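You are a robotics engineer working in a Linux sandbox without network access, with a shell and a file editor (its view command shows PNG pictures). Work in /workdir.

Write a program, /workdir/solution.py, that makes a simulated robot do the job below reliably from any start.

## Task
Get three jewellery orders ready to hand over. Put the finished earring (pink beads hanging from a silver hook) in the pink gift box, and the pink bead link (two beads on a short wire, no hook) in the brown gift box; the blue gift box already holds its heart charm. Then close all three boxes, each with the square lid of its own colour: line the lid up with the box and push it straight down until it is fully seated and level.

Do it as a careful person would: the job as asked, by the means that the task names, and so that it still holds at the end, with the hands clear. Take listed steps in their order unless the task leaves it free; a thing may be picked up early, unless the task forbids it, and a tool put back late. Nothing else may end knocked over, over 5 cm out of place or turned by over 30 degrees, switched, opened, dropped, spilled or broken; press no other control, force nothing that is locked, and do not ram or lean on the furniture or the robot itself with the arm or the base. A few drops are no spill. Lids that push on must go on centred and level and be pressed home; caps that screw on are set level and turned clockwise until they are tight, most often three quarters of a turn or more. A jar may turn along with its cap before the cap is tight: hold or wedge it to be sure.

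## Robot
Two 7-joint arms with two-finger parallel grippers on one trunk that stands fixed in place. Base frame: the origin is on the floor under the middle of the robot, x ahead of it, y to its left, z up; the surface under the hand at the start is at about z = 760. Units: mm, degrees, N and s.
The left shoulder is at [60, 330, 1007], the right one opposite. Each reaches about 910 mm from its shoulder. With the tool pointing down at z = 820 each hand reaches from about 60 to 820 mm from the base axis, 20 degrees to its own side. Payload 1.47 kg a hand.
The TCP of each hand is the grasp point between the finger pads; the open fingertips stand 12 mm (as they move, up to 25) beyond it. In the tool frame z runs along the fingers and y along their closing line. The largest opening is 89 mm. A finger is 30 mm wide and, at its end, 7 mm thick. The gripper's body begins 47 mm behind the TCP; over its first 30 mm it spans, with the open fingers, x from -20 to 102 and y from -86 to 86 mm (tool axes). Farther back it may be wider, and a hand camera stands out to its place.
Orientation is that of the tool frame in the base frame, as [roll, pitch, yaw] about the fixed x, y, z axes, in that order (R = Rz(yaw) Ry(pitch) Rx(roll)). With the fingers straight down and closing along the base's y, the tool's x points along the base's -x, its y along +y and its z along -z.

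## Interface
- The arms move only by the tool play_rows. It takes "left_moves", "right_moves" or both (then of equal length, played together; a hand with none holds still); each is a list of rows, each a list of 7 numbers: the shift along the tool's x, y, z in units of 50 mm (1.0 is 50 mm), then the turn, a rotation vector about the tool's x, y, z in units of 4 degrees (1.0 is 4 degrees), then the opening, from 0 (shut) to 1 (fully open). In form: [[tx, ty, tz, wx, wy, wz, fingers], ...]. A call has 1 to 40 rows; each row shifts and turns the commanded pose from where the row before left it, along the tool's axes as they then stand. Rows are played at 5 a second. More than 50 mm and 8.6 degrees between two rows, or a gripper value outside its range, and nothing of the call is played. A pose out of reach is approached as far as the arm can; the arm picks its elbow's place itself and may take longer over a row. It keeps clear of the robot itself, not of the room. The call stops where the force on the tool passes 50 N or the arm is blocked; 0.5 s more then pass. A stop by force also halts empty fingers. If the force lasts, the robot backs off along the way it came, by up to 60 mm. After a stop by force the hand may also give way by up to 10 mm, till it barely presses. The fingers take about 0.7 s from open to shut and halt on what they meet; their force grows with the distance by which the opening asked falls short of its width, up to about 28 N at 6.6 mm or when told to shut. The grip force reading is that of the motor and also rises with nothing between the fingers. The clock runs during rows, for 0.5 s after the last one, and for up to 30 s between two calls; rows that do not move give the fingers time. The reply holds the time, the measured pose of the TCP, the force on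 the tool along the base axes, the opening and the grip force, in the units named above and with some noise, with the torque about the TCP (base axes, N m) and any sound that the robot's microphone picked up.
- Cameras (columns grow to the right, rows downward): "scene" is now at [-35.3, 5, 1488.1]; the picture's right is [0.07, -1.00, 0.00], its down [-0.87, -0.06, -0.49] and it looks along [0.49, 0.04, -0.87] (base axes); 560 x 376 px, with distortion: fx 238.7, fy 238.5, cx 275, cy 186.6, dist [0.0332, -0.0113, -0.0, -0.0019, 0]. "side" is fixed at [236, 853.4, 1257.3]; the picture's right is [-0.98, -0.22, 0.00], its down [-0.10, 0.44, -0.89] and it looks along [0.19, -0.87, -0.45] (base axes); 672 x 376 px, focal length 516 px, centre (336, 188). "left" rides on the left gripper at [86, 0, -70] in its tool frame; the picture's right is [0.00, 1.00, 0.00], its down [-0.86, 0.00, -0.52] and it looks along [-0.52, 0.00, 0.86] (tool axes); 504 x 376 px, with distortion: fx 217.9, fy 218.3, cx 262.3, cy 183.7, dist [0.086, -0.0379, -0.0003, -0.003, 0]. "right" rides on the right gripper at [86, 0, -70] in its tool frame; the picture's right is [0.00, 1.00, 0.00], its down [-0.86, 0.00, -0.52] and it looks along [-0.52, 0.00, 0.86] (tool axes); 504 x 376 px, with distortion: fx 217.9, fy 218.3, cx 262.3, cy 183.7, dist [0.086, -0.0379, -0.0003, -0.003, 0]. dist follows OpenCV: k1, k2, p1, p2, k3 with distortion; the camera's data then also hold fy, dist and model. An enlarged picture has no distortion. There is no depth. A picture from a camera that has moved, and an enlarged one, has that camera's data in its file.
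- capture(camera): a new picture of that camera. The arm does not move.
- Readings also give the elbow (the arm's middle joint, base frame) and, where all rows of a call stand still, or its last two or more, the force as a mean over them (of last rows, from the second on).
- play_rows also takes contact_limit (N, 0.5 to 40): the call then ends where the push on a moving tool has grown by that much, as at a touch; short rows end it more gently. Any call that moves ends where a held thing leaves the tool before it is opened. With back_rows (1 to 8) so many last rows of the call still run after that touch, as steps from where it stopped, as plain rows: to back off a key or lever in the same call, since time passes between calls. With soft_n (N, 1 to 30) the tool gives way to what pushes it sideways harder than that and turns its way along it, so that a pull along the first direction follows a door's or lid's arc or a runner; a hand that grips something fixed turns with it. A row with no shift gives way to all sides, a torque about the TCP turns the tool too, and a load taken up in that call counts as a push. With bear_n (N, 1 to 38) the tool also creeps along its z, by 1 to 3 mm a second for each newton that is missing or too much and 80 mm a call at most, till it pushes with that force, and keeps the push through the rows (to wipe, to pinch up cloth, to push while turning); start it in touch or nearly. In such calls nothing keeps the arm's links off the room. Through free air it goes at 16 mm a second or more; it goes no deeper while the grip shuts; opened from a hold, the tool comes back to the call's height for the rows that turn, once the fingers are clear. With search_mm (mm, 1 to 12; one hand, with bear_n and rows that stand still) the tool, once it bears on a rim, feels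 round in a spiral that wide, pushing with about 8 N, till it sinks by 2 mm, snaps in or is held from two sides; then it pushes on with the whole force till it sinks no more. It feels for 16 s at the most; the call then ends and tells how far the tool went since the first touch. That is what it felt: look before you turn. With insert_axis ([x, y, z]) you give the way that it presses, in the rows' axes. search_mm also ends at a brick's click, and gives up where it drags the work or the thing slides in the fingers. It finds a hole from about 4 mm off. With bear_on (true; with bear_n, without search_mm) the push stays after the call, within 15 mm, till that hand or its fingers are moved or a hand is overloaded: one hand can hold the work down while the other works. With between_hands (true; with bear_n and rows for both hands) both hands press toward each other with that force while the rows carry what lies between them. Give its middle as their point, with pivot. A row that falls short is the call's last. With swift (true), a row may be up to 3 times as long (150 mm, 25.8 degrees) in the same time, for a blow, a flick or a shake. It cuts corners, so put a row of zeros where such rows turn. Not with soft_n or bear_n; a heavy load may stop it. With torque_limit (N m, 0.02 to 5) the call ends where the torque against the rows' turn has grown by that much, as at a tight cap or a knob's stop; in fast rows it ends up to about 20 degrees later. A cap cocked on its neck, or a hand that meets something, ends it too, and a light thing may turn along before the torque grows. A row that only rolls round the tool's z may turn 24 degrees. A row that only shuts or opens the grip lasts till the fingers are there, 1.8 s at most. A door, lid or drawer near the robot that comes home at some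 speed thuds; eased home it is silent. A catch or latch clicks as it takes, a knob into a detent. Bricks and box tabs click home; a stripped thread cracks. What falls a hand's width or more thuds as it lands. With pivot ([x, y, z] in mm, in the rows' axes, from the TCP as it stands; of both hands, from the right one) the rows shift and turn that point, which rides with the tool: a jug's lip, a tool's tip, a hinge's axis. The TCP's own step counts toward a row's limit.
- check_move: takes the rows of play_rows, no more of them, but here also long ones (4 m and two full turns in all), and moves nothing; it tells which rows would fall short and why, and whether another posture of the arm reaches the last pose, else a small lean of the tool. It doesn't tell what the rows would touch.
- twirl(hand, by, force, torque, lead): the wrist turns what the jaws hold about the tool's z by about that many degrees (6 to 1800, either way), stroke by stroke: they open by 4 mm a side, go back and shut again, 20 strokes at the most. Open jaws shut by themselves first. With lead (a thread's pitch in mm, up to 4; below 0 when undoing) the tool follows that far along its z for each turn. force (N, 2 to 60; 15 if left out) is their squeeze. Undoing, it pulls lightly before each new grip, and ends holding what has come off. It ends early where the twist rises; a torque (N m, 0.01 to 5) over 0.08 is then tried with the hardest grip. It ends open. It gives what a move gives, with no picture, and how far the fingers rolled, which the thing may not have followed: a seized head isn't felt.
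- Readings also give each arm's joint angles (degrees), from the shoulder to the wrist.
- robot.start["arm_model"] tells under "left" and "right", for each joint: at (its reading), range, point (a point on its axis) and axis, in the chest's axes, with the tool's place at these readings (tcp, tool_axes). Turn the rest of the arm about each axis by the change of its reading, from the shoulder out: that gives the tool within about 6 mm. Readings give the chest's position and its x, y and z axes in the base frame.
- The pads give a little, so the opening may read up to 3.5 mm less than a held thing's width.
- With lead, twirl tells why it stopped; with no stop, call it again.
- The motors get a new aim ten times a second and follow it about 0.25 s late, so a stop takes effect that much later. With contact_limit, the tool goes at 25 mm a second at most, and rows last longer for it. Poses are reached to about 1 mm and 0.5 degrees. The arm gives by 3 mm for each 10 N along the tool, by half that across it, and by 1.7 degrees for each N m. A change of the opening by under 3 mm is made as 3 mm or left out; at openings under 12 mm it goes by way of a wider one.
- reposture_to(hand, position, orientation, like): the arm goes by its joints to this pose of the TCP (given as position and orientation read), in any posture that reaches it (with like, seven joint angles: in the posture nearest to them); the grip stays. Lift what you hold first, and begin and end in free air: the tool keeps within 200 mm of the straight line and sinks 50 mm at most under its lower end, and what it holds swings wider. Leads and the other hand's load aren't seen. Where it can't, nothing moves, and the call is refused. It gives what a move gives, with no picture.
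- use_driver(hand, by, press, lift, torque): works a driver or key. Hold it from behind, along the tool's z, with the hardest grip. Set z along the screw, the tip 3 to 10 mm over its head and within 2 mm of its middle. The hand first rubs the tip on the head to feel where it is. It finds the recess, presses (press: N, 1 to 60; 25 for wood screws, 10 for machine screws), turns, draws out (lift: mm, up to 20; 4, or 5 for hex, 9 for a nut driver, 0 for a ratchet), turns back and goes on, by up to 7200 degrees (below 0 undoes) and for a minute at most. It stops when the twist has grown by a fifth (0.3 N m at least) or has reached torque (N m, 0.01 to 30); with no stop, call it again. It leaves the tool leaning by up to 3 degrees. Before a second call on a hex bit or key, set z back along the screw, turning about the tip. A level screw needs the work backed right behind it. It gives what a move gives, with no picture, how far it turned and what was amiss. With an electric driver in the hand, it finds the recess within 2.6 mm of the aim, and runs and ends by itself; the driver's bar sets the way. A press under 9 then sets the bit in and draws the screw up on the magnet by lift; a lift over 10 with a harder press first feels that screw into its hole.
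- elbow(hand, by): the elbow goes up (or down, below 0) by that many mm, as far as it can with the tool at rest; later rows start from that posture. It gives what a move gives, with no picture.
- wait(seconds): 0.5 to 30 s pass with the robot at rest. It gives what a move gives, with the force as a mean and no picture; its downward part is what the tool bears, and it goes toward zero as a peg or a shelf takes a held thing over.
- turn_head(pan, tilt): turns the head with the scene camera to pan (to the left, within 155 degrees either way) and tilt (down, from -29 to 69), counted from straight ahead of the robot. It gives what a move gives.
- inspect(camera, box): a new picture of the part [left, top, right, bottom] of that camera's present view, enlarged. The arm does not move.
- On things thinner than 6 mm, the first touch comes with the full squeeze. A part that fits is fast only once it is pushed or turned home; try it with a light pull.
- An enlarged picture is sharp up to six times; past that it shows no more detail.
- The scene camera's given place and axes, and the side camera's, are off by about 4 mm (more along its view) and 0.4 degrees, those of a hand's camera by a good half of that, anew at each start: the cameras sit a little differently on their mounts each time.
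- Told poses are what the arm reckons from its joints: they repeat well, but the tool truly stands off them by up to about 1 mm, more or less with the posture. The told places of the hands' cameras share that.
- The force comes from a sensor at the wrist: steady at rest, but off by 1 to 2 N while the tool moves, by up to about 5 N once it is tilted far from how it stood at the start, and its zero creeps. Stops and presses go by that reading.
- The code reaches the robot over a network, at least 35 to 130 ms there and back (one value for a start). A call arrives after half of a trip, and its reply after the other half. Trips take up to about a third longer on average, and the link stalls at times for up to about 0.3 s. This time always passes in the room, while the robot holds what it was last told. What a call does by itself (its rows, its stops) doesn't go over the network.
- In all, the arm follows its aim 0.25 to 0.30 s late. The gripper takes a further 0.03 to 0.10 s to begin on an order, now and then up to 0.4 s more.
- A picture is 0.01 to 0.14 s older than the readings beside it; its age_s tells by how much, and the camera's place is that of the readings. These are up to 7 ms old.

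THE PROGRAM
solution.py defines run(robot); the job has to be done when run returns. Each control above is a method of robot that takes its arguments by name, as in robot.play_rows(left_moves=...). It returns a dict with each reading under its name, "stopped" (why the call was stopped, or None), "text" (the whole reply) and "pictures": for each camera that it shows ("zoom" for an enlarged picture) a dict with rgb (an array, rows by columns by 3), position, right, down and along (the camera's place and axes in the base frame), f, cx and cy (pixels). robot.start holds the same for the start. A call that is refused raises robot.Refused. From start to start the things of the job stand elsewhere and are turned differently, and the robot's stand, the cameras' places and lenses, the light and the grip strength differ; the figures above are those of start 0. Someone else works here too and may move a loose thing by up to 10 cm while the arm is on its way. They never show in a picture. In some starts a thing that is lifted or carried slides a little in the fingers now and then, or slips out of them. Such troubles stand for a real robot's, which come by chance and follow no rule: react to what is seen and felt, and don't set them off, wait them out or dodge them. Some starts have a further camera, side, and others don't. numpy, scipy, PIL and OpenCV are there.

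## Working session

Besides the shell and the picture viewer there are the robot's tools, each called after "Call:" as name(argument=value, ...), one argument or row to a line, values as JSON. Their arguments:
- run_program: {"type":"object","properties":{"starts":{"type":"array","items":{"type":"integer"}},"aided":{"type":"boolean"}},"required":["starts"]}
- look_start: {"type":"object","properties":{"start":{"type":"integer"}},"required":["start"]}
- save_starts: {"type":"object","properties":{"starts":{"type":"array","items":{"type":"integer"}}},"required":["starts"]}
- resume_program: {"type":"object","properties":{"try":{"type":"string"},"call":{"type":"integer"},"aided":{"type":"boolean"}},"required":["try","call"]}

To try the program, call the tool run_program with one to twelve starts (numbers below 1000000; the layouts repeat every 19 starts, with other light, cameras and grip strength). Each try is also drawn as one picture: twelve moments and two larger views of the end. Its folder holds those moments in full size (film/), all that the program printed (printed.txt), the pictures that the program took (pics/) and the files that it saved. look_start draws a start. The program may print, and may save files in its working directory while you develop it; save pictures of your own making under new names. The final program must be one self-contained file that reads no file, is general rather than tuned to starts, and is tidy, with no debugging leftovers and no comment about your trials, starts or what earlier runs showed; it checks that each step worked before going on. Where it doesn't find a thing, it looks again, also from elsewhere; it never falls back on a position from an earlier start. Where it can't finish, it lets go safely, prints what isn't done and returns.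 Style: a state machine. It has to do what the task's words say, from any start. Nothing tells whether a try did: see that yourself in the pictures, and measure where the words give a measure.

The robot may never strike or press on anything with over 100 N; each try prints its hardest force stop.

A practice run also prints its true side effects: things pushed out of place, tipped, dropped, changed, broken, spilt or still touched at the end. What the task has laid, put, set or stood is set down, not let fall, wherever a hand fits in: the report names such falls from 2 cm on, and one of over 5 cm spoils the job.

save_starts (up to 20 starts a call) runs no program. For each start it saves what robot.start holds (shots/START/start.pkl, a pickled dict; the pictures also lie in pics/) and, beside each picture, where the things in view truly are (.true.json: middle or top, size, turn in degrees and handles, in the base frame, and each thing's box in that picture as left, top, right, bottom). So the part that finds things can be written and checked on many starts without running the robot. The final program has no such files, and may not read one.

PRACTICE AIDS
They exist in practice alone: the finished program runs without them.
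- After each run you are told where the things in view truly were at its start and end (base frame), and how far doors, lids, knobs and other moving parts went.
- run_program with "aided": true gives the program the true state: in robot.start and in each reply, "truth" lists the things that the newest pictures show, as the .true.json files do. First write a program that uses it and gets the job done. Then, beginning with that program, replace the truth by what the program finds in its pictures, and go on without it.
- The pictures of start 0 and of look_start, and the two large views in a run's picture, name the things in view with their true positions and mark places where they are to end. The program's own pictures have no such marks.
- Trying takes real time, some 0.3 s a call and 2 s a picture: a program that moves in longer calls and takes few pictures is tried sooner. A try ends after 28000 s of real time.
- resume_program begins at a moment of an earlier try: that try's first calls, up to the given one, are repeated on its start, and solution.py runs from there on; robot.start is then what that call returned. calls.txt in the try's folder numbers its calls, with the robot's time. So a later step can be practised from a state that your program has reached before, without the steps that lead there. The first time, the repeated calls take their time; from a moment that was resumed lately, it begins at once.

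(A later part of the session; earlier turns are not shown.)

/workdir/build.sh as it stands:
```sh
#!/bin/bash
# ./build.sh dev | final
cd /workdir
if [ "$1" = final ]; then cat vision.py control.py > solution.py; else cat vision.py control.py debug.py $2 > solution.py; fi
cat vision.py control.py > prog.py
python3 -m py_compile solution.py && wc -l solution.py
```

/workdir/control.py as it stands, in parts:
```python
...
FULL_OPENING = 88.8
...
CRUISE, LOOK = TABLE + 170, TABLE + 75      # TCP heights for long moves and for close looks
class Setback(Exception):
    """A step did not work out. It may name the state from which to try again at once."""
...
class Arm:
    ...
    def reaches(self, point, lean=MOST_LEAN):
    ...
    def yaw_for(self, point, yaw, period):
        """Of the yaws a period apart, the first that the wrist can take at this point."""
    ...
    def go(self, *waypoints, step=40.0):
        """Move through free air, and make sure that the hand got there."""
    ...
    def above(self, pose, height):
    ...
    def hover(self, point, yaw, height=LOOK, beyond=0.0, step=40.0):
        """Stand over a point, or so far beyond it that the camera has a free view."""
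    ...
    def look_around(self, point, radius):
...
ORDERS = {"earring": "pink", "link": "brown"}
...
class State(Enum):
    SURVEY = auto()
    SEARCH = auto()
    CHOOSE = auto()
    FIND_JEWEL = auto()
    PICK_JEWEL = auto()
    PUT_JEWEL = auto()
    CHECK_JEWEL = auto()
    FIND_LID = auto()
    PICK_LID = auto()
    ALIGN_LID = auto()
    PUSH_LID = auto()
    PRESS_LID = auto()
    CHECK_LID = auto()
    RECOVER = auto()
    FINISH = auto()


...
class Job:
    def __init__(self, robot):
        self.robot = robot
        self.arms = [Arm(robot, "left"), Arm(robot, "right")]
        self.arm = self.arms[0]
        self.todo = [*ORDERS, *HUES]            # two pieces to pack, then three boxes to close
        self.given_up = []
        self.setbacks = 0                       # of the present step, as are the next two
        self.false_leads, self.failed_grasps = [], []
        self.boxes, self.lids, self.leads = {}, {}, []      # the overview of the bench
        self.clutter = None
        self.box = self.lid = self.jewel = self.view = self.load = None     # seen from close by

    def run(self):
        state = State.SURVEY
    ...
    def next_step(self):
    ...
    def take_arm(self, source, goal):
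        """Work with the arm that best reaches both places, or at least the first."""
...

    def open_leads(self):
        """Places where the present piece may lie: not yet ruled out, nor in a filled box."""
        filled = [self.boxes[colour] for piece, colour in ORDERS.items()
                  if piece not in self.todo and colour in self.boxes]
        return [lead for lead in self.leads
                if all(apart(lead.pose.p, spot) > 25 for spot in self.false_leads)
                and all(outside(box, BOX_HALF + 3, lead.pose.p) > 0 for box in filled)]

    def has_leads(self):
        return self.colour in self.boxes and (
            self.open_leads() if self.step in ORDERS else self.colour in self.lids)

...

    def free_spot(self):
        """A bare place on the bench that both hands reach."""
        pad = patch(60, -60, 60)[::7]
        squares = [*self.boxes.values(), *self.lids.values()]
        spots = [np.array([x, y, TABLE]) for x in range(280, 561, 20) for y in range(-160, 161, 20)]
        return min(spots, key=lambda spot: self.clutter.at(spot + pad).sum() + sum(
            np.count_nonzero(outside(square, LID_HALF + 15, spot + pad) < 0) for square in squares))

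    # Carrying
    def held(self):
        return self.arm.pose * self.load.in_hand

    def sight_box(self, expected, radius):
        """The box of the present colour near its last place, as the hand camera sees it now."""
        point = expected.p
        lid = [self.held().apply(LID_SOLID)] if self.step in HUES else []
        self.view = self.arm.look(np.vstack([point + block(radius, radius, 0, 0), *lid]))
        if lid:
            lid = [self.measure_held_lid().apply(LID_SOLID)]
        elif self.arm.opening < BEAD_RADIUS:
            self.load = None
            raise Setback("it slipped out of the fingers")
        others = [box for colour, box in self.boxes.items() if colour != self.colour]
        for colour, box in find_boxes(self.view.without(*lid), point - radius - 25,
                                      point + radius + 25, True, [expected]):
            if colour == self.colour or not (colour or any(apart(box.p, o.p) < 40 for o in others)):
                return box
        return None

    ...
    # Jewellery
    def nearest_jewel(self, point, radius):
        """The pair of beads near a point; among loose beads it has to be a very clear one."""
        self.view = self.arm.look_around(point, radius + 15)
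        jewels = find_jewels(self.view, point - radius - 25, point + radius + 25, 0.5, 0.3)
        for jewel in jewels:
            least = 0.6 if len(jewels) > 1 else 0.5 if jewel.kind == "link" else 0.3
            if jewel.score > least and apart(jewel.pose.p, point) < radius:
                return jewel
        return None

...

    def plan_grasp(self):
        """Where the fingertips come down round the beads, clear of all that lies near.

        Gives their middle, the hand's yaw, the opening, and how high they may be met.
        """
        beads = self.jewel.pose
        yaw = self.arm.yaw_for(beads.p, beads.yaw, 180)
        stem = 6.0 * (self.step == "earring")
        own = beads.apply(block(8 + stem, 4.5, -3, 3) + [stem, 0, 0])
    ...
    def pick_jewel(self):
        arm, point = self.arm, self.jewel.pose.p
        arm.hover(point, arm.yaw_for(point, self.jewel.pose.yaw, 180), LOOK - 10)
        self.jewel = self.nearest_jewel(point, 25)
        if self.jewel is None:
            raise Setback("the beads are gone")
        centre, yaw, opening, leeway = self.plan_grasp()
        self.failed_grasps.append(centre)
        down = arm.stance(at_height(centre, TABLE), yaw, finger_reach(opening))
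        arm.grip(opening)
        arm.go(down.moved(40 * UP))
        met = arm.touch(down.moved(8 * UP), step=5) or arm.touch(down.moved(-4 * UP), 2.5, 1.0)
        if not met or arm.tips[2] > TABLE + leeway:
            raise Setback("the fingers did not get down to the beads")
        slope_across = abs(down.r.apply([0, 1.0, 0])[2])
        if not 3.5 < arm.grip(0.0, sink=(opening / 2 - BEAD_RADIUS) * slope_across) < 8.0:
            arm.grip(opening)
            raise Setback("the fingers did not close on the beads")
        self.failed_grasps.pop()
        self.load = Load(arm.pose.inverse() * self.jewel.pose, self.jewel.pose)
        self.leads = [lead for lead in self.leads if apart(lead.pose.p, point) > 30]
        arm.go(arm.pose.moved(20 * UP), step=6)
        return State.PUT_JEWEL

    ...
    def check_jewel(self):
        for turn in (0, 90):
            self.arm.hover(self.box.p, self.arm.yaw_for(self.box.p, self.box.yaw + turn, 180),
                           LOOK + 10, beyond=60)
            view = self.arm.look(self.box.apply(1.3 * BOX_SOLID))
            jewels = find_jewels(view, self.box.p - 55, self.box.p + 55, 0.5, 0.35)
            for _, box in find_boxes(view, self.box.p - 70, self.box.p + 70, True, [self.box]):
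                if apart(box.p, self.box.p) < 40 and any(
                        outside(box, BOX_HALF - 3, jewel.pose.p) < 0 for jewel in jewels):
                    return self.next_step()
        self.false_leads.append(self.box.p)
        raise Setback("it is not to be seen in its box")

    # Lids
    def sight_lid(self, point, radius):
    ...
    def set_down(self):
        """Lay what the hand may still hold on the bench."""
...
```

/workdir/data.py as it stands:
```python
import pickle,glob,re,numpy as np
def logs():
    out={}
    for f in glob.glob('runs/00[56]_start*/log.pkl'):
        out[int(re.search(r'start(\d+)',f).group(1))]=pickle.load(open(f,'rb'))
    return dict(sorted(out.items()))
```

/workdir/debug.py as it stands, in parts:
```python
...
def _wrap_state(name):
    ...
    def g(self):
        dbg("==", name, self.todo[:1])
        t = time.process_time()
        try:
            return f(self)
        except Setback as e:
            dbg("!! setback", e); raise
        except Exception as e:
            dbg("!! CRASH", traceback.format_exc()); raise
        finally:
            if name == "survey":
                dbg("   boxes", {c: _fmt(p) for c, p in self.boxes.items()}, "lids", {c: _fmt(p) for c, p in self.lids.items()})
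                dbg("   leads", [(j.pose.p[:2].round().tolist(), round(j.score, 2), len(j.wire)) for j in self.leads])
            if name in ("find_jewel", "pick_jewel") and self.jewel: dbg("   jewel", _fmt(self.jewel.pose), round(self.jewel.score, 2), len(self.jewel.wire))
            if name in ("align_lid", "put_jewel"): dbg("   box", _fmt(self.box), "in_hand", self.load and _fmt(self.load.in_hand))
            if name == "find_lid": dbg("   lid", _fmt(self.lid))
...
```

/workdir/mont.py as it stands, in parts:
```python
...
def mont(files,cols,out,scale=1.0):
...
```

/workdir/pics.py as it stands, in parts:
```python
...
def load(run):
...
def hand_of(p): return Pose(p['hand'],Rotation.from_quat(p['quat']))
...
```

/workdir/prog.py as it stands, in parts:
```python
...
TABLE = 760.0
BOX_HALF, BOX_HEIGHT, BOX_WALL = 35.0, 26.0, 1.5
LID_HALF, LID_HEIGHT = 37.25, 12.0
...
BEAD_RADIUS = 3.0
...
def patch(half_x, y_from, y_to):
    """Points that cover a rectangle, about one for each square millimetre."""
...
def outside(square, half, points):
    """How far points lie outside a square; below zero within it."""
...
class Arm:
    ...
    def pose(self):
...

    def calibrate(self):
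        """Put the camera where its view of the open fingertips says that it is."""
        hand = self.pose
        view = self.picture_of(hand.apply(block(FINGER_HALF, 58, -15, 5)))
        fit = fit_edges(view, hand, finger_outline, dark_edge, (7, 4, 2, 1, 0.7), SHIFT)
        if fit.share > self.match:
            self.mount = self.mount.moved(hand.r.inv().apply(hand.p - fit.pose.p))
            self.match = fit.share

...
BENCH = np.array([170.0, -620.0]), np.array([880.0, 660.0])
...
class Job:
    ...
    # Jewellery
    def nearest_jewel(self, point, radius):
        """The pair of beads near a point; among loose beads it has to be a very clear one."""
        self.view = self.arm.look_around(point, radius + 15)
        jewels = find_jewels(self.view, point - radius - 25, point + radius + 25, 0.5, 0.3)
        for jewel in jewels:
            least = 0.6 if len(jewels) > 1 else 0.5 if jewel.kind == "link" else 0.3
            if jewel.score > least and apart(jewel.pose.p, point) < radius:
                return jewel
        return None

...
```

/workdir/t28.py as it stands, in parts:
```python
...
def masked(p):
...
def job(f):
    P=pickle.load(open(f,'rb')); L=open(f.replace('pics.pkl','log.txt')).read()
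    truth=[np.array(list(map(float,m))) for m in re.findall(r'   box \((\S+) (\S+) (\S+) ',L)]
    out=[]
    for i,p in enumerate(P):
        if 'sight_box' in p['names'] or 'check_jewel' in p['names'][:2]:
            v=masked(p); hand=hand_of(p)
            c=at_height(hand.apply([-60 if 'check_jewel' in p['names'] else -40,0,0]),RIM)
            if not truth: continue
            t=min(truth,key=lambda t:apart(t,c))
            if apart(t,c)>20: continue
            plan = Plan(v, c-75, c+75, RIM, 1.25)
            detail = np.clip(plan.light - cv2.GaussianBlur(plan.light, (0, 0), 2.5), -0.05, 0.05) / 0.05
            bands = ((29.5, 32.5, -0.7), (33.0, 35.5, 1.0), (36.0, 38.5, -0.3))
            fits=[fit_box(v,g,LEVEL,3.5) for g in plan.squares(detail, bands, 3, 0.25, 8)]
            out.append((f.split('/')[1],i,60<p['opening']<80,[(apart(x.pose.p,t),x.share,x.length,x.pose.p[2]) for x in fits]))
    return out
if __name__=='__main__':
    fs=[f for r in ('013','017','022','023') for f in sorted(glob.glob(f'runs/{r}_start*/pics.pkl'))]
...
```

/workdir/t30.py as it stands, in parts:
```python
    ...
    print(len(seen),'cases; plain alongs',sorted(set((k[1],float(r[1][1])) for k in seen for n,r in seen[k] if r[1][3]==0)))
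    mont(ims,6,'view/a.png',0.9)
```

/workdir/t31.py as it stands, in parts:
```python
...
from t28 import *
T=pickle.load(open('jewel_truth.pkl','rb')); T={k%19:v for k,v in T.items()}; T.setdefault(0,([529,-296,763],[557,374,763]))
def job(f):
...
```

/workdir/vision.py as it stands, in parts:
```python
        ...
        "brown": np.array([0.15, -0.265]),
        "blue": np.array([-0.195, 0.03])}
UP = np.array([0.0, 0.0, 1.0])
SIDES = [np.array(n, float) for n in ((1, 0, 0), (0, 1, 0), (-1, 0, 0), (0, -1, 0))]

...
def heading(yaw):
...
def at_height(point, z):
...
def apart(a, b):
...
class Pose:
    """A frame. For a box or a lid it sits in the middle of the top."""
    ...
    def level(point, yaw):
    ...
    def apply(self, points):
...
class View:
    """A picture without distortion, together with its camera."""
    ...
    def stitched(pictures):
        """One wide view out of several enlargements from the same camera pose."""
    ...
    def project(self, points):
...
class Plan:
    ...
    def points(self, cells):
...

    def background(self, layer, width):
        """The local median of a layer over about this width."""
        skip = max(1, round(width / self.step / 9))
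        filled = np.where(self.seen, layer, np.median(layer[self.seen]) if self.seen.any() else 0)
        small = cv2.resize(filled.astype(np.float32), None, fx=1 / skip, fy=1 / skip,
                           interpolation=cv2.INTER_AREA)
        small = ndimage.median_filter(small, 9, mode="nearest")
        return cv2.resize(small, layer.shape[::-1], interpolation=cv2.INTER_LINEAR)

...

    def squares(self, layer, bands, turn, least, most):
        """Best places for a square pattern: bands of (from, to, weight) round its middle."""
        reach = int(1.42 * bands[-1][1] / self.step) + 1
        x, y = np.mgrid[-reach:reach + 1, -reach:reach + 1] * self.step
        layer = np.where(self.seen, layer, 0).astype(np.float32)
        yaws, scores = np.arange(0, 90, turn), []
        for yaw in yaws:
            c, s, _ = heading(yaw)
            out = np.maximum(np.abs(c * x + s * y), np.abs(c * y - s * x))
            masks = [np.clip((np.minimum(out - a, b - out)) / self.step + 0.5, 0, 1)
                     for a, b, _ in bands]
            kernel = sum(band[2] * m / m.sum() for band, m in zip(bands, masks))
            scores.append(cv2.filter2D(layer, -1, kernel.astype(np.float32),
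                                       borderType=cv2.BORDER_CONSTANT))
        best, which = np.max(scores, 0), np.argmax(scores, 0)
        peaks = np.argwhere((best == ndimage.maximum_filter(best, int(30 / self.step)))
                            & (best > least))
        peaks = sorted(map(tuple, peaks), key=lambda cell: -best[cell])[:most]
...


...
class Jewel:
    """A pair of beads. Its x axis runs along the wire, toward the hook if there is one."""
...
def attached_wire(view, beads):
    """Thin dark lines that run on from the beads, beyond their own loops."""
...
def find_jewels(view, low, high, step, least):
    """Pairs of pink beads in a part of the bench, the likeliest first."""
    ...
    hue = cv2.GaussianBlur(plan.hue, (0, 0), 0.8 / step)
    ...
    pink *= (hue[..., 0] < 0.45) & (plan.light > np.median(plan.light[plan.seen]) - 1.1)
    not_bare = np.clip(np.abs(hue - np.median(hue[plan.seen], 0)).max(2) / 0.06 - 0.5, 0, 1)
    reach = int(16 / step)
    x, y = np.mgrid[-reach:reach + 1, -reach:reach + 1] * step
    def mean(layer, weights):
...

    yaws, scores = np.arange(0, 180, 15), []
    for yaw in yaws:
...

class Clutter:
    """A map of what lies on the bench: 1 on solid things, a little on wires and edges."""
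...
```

```bash
cd /workdir && python3 - <<'E'
import re
v=open('vision.py').read()
a=v.index("    def background(self, layer, width):"); b=v.index("    def squares(self, layer")
v=v[:a]+v[b:]
v=v.replace('''        "blue": np.array([-0.195, 0.03])}
''','''        "blue": np.array([-0.195, 0.03])}
LINING = np.array([0.016, -0.068])      # hue of the inside of a box
''')
v=v.replace('''    not_bare = np.clip(np.abs(hue - np.median(hue[plan.seen], 0)).max(2) / 0.06 - 0.5, 0, 1)
''','''    tints = [np.abs(hue - bare).max(2) for bare in (0.0, LINING, np.median(hue[plan.seen], 0))]
    not_bare = np.clip(np.min(tints, 0) / 0.06 - 0.5, 0, 1)
''')
open('vision.py','w').write(v)
E
./build.sh final; cat t28.py | head -30; cat > t34.py <<'E'
import glob,re,sys,importlib
from multiprocessing import Pool
from t28 import *
import vision as new, vision_old4 as old
import data
T=pickle.load(open('jewel_truth.pkl','rb')); T={k%19:v for k,v in T.items()}; T.setdefault(0,([529,-296,763],[557,374,763]))
D=data.logs()
def head(s):
    V=View.stitched([e['pic'] for e in D[s] if e['tag']=='tile']); o='%2d'%s
    for m in (old,new):
        js=m.find_jewels(V,*BENCH,1.0,0.25)
        tr=[next(((i,round(j.score,2)) for i,j in enumerate(js) if apart(j.pose.p,t)<25),None) for t in T[s%19]]
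        fa=max([j.score for j in js if min(apart(j.pose.p,t) for t in T[s%19])>25],default=0)
        o+='  | %s false %.2f'%(tr,fa)
    return o
def hand(f):
    P=pickle.load(open(f,'rb')); out=[]
    for i,p in enumerate(P):
        nm=p['names']
        if 'calibrate' in nm or not ('nearest_jewel' in nm or 'check_jewel' in nm): continue
        v=masked(p); h=hand_of(p); chk='check_jewel' in nm
        c=at_height(h.apply([-60*chk,0,0]),763)
        r=[[round(j.score,2) for j in m.find_jewels(v,c-58,c+58,0.5,0.2)[:2]]+[0,0] for m in (old,new)]
        out.append((f.split('/')[1],i,chk,r[0][:2],r[1][:2]))
    return out
if __name__=='__main__':
    with Pool(2) as pool:
        print('\n'.join(pool.map(head,sorted(D))))
        R=sum(pool.map(hand,sorted(glob.glob('runs/02[345]_start*/pics.pkl'))),[])
    for chk in (0,1):
        S=[r for r in R if r[2]==chk]; print('check' if chk else 'find',len(S))
        print(' changed',[(r[0][:3]+r[0][9:],r[1],r[3],r[4]) for r in S if np.abs(np.subtract(r[3],r[4])).max()>(0.2 if chk else 0.06)][:25])
        print(' min best',sorted(r[4][0] for r in S)[:8],'max second',sorted(r[4][1] for r in S)[-8:])
E
timeout 560 python3 t34.py
```

```text
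1276 solution.py
import glob,re,sys,pickle
from multiprocessing import Pool
from t27 import *
def masked(p):
    v=view_of(p); hand=hand_of(p); op=p['opening']; z=-finger_reach(op)
    fingers = [block(FINGER_HALF + 1, thick / 2 + 1, z + start - 1, z + 60) + [0, side * (op + thick) / 2, 0] for side in (1, -1) for thick, start in ((FINGER_THICK, 0), (FINGER_THICK_ABOVE, 17), (50, 40))]
    sol=list(map(hand.apply,fingers))
    if 60<op<80: sol.append((hand*Pose.level([0,0,-8.5],0)).apply(block(39.5,39,-13,1.5)))
    return v.without(*sol)
def job(f):
    P=pickle.load(open(f,'rb')); L=open(f.replace('pics.pkl','log.txt')).read()
    truth=[np.array(list(map(float,m))) for m in re.findall(r'   box \((\S+) (\S+) (\S+) ',L)]
    out=[]
    for i,p in enumerate(P):
        if 'sight_box' in p['names'] or 'check_jewel' in p['names'][:2]:
            v=masked(p); hand=hand_of(p)
            c=at_height(hand.apply([-60 if 'check_jewel' in p['names'] else -40,0,0]),RIM)
            if not truth: continue
            t=min(truth,key=lambda t:apart(t,c))
            if apart(t,c)>20: continue
            plan = Plan(v, c-75, c+75, RIM, 1.25)
            detail = np.clip(plan.light - cv2.GaussianBlur(plan.light, (0, 0), 2.5), -0.05, 0.05) / 0.05
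            bands = ((29.5, 32.5, -0.7), (33.0, 35.5, 1.0), (36.0, 38.5, -0.3))
            fits=[fit_box(v,g,LEVEL,3.5) for g in plan.squares(detail, bands, 3, 0.25, 8)]
            out.append((f.split('/')[1],i,60<p['opening']<80,[(apart(x.pose.p,t),x.share,x.length,x.pose.p[2]) for x in fits]))
    return out
if __name__=='__main__':
    fs=[f for r in ('013','017','022','023') for f in sorted(glob.glob(f'runs/{r}_start*/pics.pkl'))]
    R=sum(Pool(8).map(job,fs),[]); pickle.dump(R,open('/tmp/R.pkl','wb'))
    tr=[(max([c[1:] for c in cs if c[0]<4],default=(0,0,0)),r,i,lid) for r,i,lid,cs in R]
 1  | [(1, 0.71), (0, 0.72)] false 0.48  | [(1, 0.71), (0, 0.72)] false 0.48
 2  | [(0, 0.77), (1, 0.76)] false 0.50  | [(0, 0.77), (1, 0.76)] false 0.50
 3  | [None, (0, 0.72)] false 0.67  | [None, (0, 0.72)] false 0.67
 4  | [(0, 0.68), (1, 0.66)] false 0.45  | [(0, 0.68), (1, 0.66)] false 0.45
 5  | [(0, 0.73), (1, 0.65)] false 0.57  | [(0, 0.73), (1, 0.65)] false 0.57
 6  | [None, (1, 0.7)] false 0.76  | [None, (1, 0.7)] false 0.76
 7  | [(1, 0.52), (0, 0.71)] false 0.43  | [(1, 0.54), (0, 0.71)] false 0.50
 8  | [(1, 0.76), (0, 0.77)] false 0.46  | [(1, 0.76), (0, 0.77)] false 0.47
 9  | [(1, 0.63), (0, 0.73)] false 0.45  | [(1, 0.63), (0, 0.73)] false 0.45
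10  | [(0, 0.78), (1, 0.71)] false 0.50  | [(0, 0.78), (1, 0.71)] false 0.50
11  | [(0, 0.62), (1, 0.56)] false 0.43  | [(0, 0.62), (1, 0.56)] false 0.43
12  | [(1, 0.72), (0, 0.8)] false 0.53  | [(1, 0.72), (0, 0.8)] false 0.53
13  | [(1, 0.71), (0, 0.78)] false 0.49  | [(1, 0.71), (0, 0.78)] false 0.49
14  | [(0, 0.71), (1, 0.65)] false 0.60  | [(0, 0.71), (1, 0.65)] false 0.60
15  | [(1, 0.74), (0, 0.77)] false 0.48  | [(1, 0.74), (0, 0.77)] false 0.48
16  | [(0, 0.73), (1, 0.71)] false 0.58  | [(0, 0.73), (1, 0.71)] false 0.63
17  | [(0, 0.74), (1, 0.73)] false 0.45  | [(0, 0.74), (1, 0.73)] false 0.45
18  | [(0, 0.76), (1, 0.75)] false 0.57  | [(0, 0.76), (1, 0.75)] false 0.57
19  | [(0, 0.73), (1, 0.66)] false 0.60  | [(0, 0.73), (1, 0.66)] false 0.60
find 201
 changed [('0250', 21, [0.57, 0], [0.82, 0]), ('0251', 21, [0.74, 0], [0.81, 0]), ('0251', 23, [0.74, 0], [0.81, 0]), ('0251', 25, [0.71, 0], [0.82, 0]), ('02511', 21, [0.39, 0.35], [0.71, 0.61]), ('02516', 12, [0.76, 0.37], [0.78, 0.76]), ('02516', 14, [0.75, 0.35], [0.79, 0.75]), ('02516', 15, [0.76, 0], [0.76, 0.21]), ('02516', 16, [0.76, 0.37], [0.8, 0.76]), ('02516', 17, [0.77, 0], [0.77, 0.21]), ('0253', 14, [0.5, 0], [0.71, 0.33])]
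 min best [0, 0.44, 0.45, 0.46, 0.46, 0.46, 0.47, 0.47] max second [0.63, 0.66, 0.67, 0.71, 0.75, 0.76, 0.76, 0.77]
check 59
 changed []
 min best [0.77, 0.77, 0.78, 0.78, 0.79, 0.79, 0.79, 0.79] max second [0, 0, 0, 0.2, 0.28, 0.3, 0.35, 0.51]
```

```bash
cd /workdir && cat > t35.py <<'E'
from t28 import *
from mont import mont
import vision as m
ims=[]
for run,i in (('025_start3',14),('025_start16',12),('025_start11',21)):
    p=load(run)[i]; v=masked(p); h=hand_of(p); c=at_height(h.p,763)
    im=p['rgb'][...,::-1].copy()
    for j in m.find_jewels(v,c-58,c+58,0.5,0.25):
        q=v.project(j.pose.p).astype(int); cv2.circle(im,tuple(q),22,(0,255,0),1); cv2.putText(im,'%.2f %d'%(j.score,len(j.wire)),tuple(q+[5,35]),0,.5,(0,0,255),1)
    ims.append(im)
mont(ims,3,'view/a.png',0.9)
E
python3 t35.py
```

```text
(no output)
```

View /workdir/view/a.png

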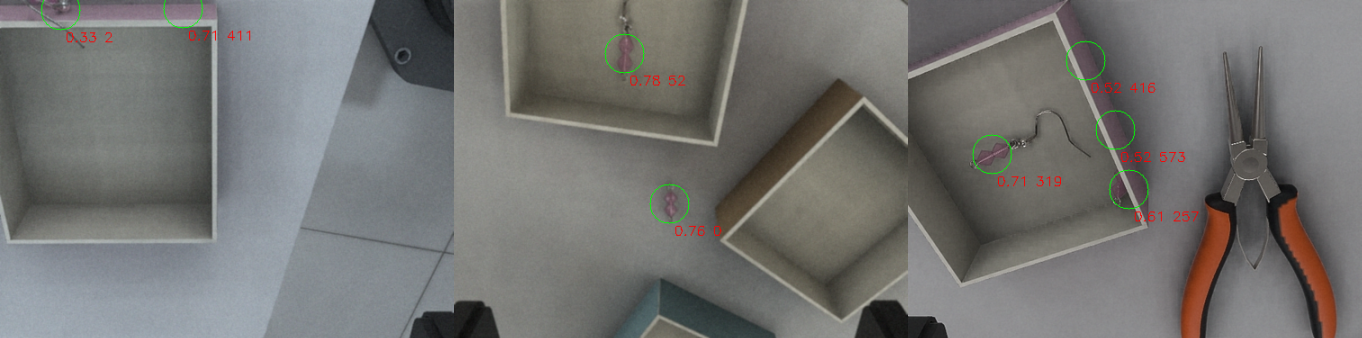

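```bash
cd /workdir && python3 - <<'E'
v=open('vision.py').read()
old=v[v.index("    yaws, scores = np.arange(0, 180, 15), []"):v.index("class Clutter:")]
new='''    yaws, scores, run_on = np.arange(0, 180, 15), [], []
    for yaw in yaws:
        c, s, _ = heading(yaw)
        along, across = c * x + s * y, c * y - s * x
        before, one, other, after = (mean(pink, np.exp(-((along - at) ** 2 + across ** 2) / 4.5))
                                     for at in (-13, -3.7, 3.7, 13))
        out = np.hypot(np.maximum(np.abs(along) - 4, 0), across)
        around = mean(pink, np.exp(-(out - 7.5) ** 2 / 2))
        scores.append(np.sqrt(np.maximum(one * other, 0)) - around)
        run_on.append(np.maximum(before, after))        # as on the wall of the pink box
    best = np.max(scores, 0) - 0.6 * mean(not_bare, np.exp(-(np.hypot(x, y) - 12) ** 2 / 8))
    peaks = np.argwhere((best == ndimage.maximum_filter(best, int(16 / step))) & (best > least))
    best -= 0.7 * np.take_along_axis(np.array(run_on), np.argmax(scores, 0)[None], 0)[0]
    peaks = [cell for cell in map(tuple, peaks) if best[cell] > least]
    jewels = []
    for cell in sorted(peaks, key=lambda cell: -best[cell])[:8]:
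        turns = np.array([score[cell] for score in scores])
        yaw = np.degrees(np.angle(turns @ np.exp(2j * np.radians(yaws)))) / 2
        centre = plan.points(cell)
        wire = attached_wire(view, Pose.level(centre, yaw))
        if ((wire - centre) @ heading(yaw)).sum() < 0:
            yaw += 180
        jewels.append(Jewel(Pose.level(centre, yaw), float(best[cell]), wire))
    return jewels


'''
open('vision.py','w').write(v.replace(old,new))
E
./build.sh final; timeout 560 python3 t34.py
```

```text
1279 solution.py
 1  | [(1, 0.71), (0, 0.72)] false 0.48  | [(1, 0.7), (0, 0.71)] false 0.44
 2  | [(0, 0.77), (1, 0.76)] false 0.50  | [(0, 0.75), (1, 0.75)] false 0.45
 3  | [None, (0, 0.72)] false 0.67  | [None, (0, 0.7)] false 0.66
 4  | [(0, 0.68), (1, 0.66)] false 0.45  | [(0, 0.66), (1, 0.65)] false 0.39
 5  | [(0, 0.73), (1, 0.65)] false 0.57  | [(0, 0.71), (1, 0.63)] false 0.45
 6  | [None, (1, 0.7)] false 0.76  | [None, (1, 0.69)] false 0.75
 7  | [(1, 0.52), (0, 0.71)] false 0.43  | [(1, 0.52), (0, 0.69)] false 0.38
 8  | [(1, 0.76), (0, 0.77)] false 0.46  | [(1, 0.75), (0, 0.75)] false 0.42
 9  | [(1, 0.63), (0, 0.73)] false 0.45  | [(1, 0.61), (0, 0.7)] false 0.39
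10  | [(0, 0.78), (1, 0.71)] false 0.50  | [(0, 0.74), (1, 0.7)] false 0.45
11  | [(0, 0.62), (1, 0.56)] false 0.43  | [(0, 0.59), (1, 0.54)] false 0.38
12  | [(1, 0.72), (0, 0.8)] false 0.53  | [(1, 0.71), (0, 0.78)] false 0.49
13  | [(1, 0.71), (0, 0.78)] false 0.49  | [(1, 0.69), (0, 0.77)] false 0.46
14  | [(0, 0.71), (1, 0.65)] false 0.60  | [(0, 0.67), (1, 0.64)] false 0.51
15  | [(1, 0.74), (0, 0.77)] false 0.48  | [(1, 0.7), (0, 0.74)] false 0.40
16  | [(0, 0.73), (1, 0.71)] false 0.58  | [(0, 0.72), (1, 0.66)] false 0.46
17  | [(0, 0.74), (1, 0.73)] false 0.45  | [(0, 0.74), (1, 0.72)] false 0.41
18  | [(0, 0.76), (1, 0.75)] false 0.57  | [(0, 0.73), (1, 0.72)] false 0.51
19  | [(0, 0.73), (1, 0.66)] false 0.60  | [(0, 0.72), (1, 0.62)] false 0.51
find 201
 changed [('02332', 10, [0.5, 0.43], [0.47, 0.3]), ('02332', 18, [0.52, 0.42], [0.49, 0.3]), ('0250', 14, [0.46, 0.43], [0.42, 0.27]), ('0250', 21, [0.57, 0], [0.8, 0]), ('0251', 25, [0.71, 0], [0.79, 0]), ('02511', 11, [0.46, 0.43], [0.43, 0.3]), ('02511', 21, [0.39, 0.35], [0.58, 0.45]), ('02513', 6, [0.82, 0.63], [0.81, 0]), ('02516', 12, [0.76, 0.37], [0.73, 0.72]), ('02516', 14, [0.75, 0.35], [0.73, 0.72]), ('02516', 16, [0.76, 0.37], [0.75, 0.72]), ('0259', 1, [0.77, 0.66], [0.75, 0.29]), ('0259', 10, [0.76, 0.67], [0.75, 0.38]), ('0259', 11, [0.78, 0.24], [0.76, 0])]
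 min best [0, 0.41, 0.42, 0.43, 0.43, 0.44, 0.44, 0.45] max second [0.4, 0.45, 0.45, 0.69, 0.72, 0.72, 0.72, 0.76]
check 59
 changed [('02458', 7, [0.81, 0.24], [0.78, 0])]
 min best [0.74, 0.75, 0.75, 0.76, 0.76, 0.76, 0.76, 0.77] max second [0, 0, 0, 0, 0, 0.24, 0.35, 0.39]
```

```bash
cd /workdir && python3 - <<'E'
c=open('control.py').read()
def rep(a,b):
    global c
    assert c.count(a)==1,(c.count(a),a)
    c=c.replace(a,b)
rep('''    CHECK_JEWEL = auto()
''','''    CHECK_JEWEL = auto()
    FIND_DROPPED = auto()
''')
rep('''        self.box = self.lid = self.jewel = self.view = self.load = None     # seen from close by
''','''        self.box = self.lid = self.jewel = self.view = None     # seen from close by
        self.load = self.lost_at = None
''')
a=c.index("    def open_leads(self):"); b=c.index("    def has_leads(self):")
c=c[:a]+'''    def ruled_out(self, point):
        return any(apart(point, spot) < 25 for spot in self.false_leads)

    def in_filled_box(self, point):
        return any(outside(self.boxes[colour], BOX_HALF + 3, point) < 0
                   for piece, colour in ORDERS.items()
                   if piece not in self.todo and colour in self.boxes)

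    def open_leads(self):
        """Places where the present piece may lie."""
        return [lead for lead in self.leads
                if not self.ruled_out(lead.pose.p) and not self.in_filled_box(lead.pose.p)]

'''+c[b:]
a=c.index("    def free_spot(self):"); b=c.index("    # Carrying")
c=c[:a]+'''    def free_spot(self):
        """A bare place that both hands reach, no nearer the bench's edge than the boxes are."""
        pad = patch(60, -60, 60)[::7]
        squares = [*self.boxes.values(), *self.lids.values()]
        edge = min(square.p[0] for square in squares)
        spots = [np.array([edge + x, y, TABLE])
                 for x in range(0, 241, 20) for y in range(-200, 201, 20)]
        spots = [spot for spot in spots if all(arm.reaches(spot, 5) for arm in self.arms)]
        return min(spots, key=lambda spot: self.clutter.at(spot + pad).sum() + sum(
            np.count_nonzero(outside(square, LID_HALF + 15, spot + pad) < 0) for square in squares))

'''+c[b:]
rep('''            self.load = None
            raise Setback("it slipped out of the fingers")
''','''            raise Setback("it slipped out of the fingers")
''')
a=c.index("    def nearest_jewel(self, point, radius):"); b=c.index("    def plan_grasp(self):")
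c=c[:a]+'''    def in_own_box(self, jewel):
        box = self.boxes[self.colour]
        return outside(box, BOX_HALF, jewel.pose.p) < 0 and not self.ruled_out(box.p)

    def is_wanted(self, jewel):
        only_one_left = self.step == "link" and not self.given_up
        return (jewel.kind == self.step or self.in_own_box(jewel)
                or only_one_left and not self.in_filled_box(jewel.pose.p))

    def sight_jewel(self, place, height, radius):
        """The pair of beads near a place; among loose beads it has to be a very clear one.

        Near a box, whose wall may hide them, a second look comes from right above.
        """
        point, seen = place.p, None
        near_box = any(apart(box.p, point) < radius + 60 for box in self.boxes.values())
        for beyond in (0, 65)[:1 + near_box]:
            self.arm.hover(point, self.arm.yaw_for(point, place.yaw, 180), height, beyond)
            self.view = self.arm.look_around(point, radius + 15)
            jewels = find_jewels(self.view, point - radius - 25, point + radius + 25, 0.5, 0.3)
            for jewel in jewels:
                least = 0.58 if len(jewels) > 1 else 0.5 if jewel.kind == "link" else 0.3
                if jewel.score > least and apart(jewel.pose.p, point) < radius:
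                    seen = jewel
                    if self.is_wanted(jewel):
                        return jewel
        return seen

    def take_or_leave(self):
        """The sighted piece is taken up, unless it has fallen into its own box."""
        self.box = self.boxes[self.colour]
        return State.CHECK_JEWEL if self.in_own_box(self.jewel) else State.PICK_JEWEL

    def find_jewel(self):
        lead = max(self.open_leads(), key=lambda lead: lead.score + 0.1 * (lead.kind == self.step))
        self.take_arm(lead.pose.p, self.boxes[self.colour].p)
        self.jewel = self.sight_jewel(lead.pose, LOOK + 25, 35)
        if self.jewel and self.is_wanted(self.jewel):
            return self.take_or_leave()
        self.false_leads.append(lead.pose.p)
        if self.jewel or self.setbacks:
            return State.CHOOSE
        raise Setback("it is not where the head camera saw it")

    def find_dropped(self):
        """Look from two sides at the place where the piece left the fingers."""
        self.arm.go(self.arm.above(self.arm.pose, LOOK + 25))
        self.arm.asked = FULL_OPENING
        for yaw in (0, 90):
            self.jewel = self.sight_jewel(Pose.level(self.lost_at, yaw), LOOK + 25, 60)
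            if self.jewel and self.is_wanted(self.jewel):
                return self.take_or_leave()
        return State.SURVEY

'''+c[b:]
rep('''        arm.hover(point, arm.yaw_for(point, self.jewel.pose.yaw, 180), LOOK - 10)
        self.jewel = self.nearest_jewel(point, 25)
        if self.jewel is None:
            raise Setback("the beads are gone")
''','''        self.jewel = self.sight_jewel(self.jewel.pose, LOOK - 10, 25)
        if self.jewel is None or apart(self.jewel.pose.p, point) > 8:
            raise Setback("the beads are gone")
''')
rep('''        arm = self.arm
        if self.load:
            self.set_down()
''','''        arm = self.arm
        slipped = self.load and arm.opening < BEAD_RADIUS
        self.lost_at = at_height(arm.tips, TABLE)
        if self.load:
            self.set_down()
''')
rep('''            self.next_step()
        return State.SURVEY if self.todo else State.FINISH
''','''            self.next_step()
        elif slipped:
            return State.FIND_DROPPED
        return State.SURVEY if self.todo else State.FINISH
''')
open('control.py','w').write(c)
E
python3 - <<'E'
import re,glob,numpy as np
# distance between find and pick sightings, and scores
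out=[]
for f in glob.glob('/workdir/runs/02[2-5]_start*/log.txt'):
    L=open(f).read().split('\n'); st=None; last=None
    for l in L:
        if l.startswith('=='): st=l.split()[1]
        m=re.match(r'\s+jewel \((\S+) (\S+) .*\) (\S+) (\d+)',l)
        if m:
            p=np.array([float(m.group(1)),float(m.group(2))])
            if st=='pick_jewel' and last is not None: out.append((round(np.linalg.norm(p-last),1),float(m.group(3)),f.split('/')[3]))
            last=p
print(sorted(out)[-6:]); print(sorted(out,key=lambda o:o[1])[:8])
E
```

```text
[(np.float64(2.5), 0.45, '022_start7'), (np.float64(2.5), 0.63, '024_start53'), (np.float64(3.2), 0.75, '024_start20'), (np.float64(3.4), 0.72, '022_start14'), (np.float64(3.5), 0.82, '022_start17'), (np.float64(4.0), 0.79, '022_start15')]
[(np.float64(0.5), 0.45, '023_start45'), (np.float64(2.5), 0.45, '022_start7'), (np.float64(0.7), 0.47, '023_start26'), (np.float64(2.1), 0.62, '024_start34'), (np.float64(2.5), 0.63, '024_start53'), (np.float64(1.1), 0.64, '022_start15'), (np.float64(1.4), 0.7, '025_start1'), (np.float64(0.0), 0.71, '025_start13')]
```

```bash
cd /workdir && sed -i 's/if name in ("find_jewel", "pick_jewel") and/if name in ("find_jewel", "pick_jewel", "find_dropped") and/' debug.py && (cat inj.py; echo 'STEPS=["earring","link"]') > e.py && ./build.sh dev e.py
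```

```text
1469 solution.py
```

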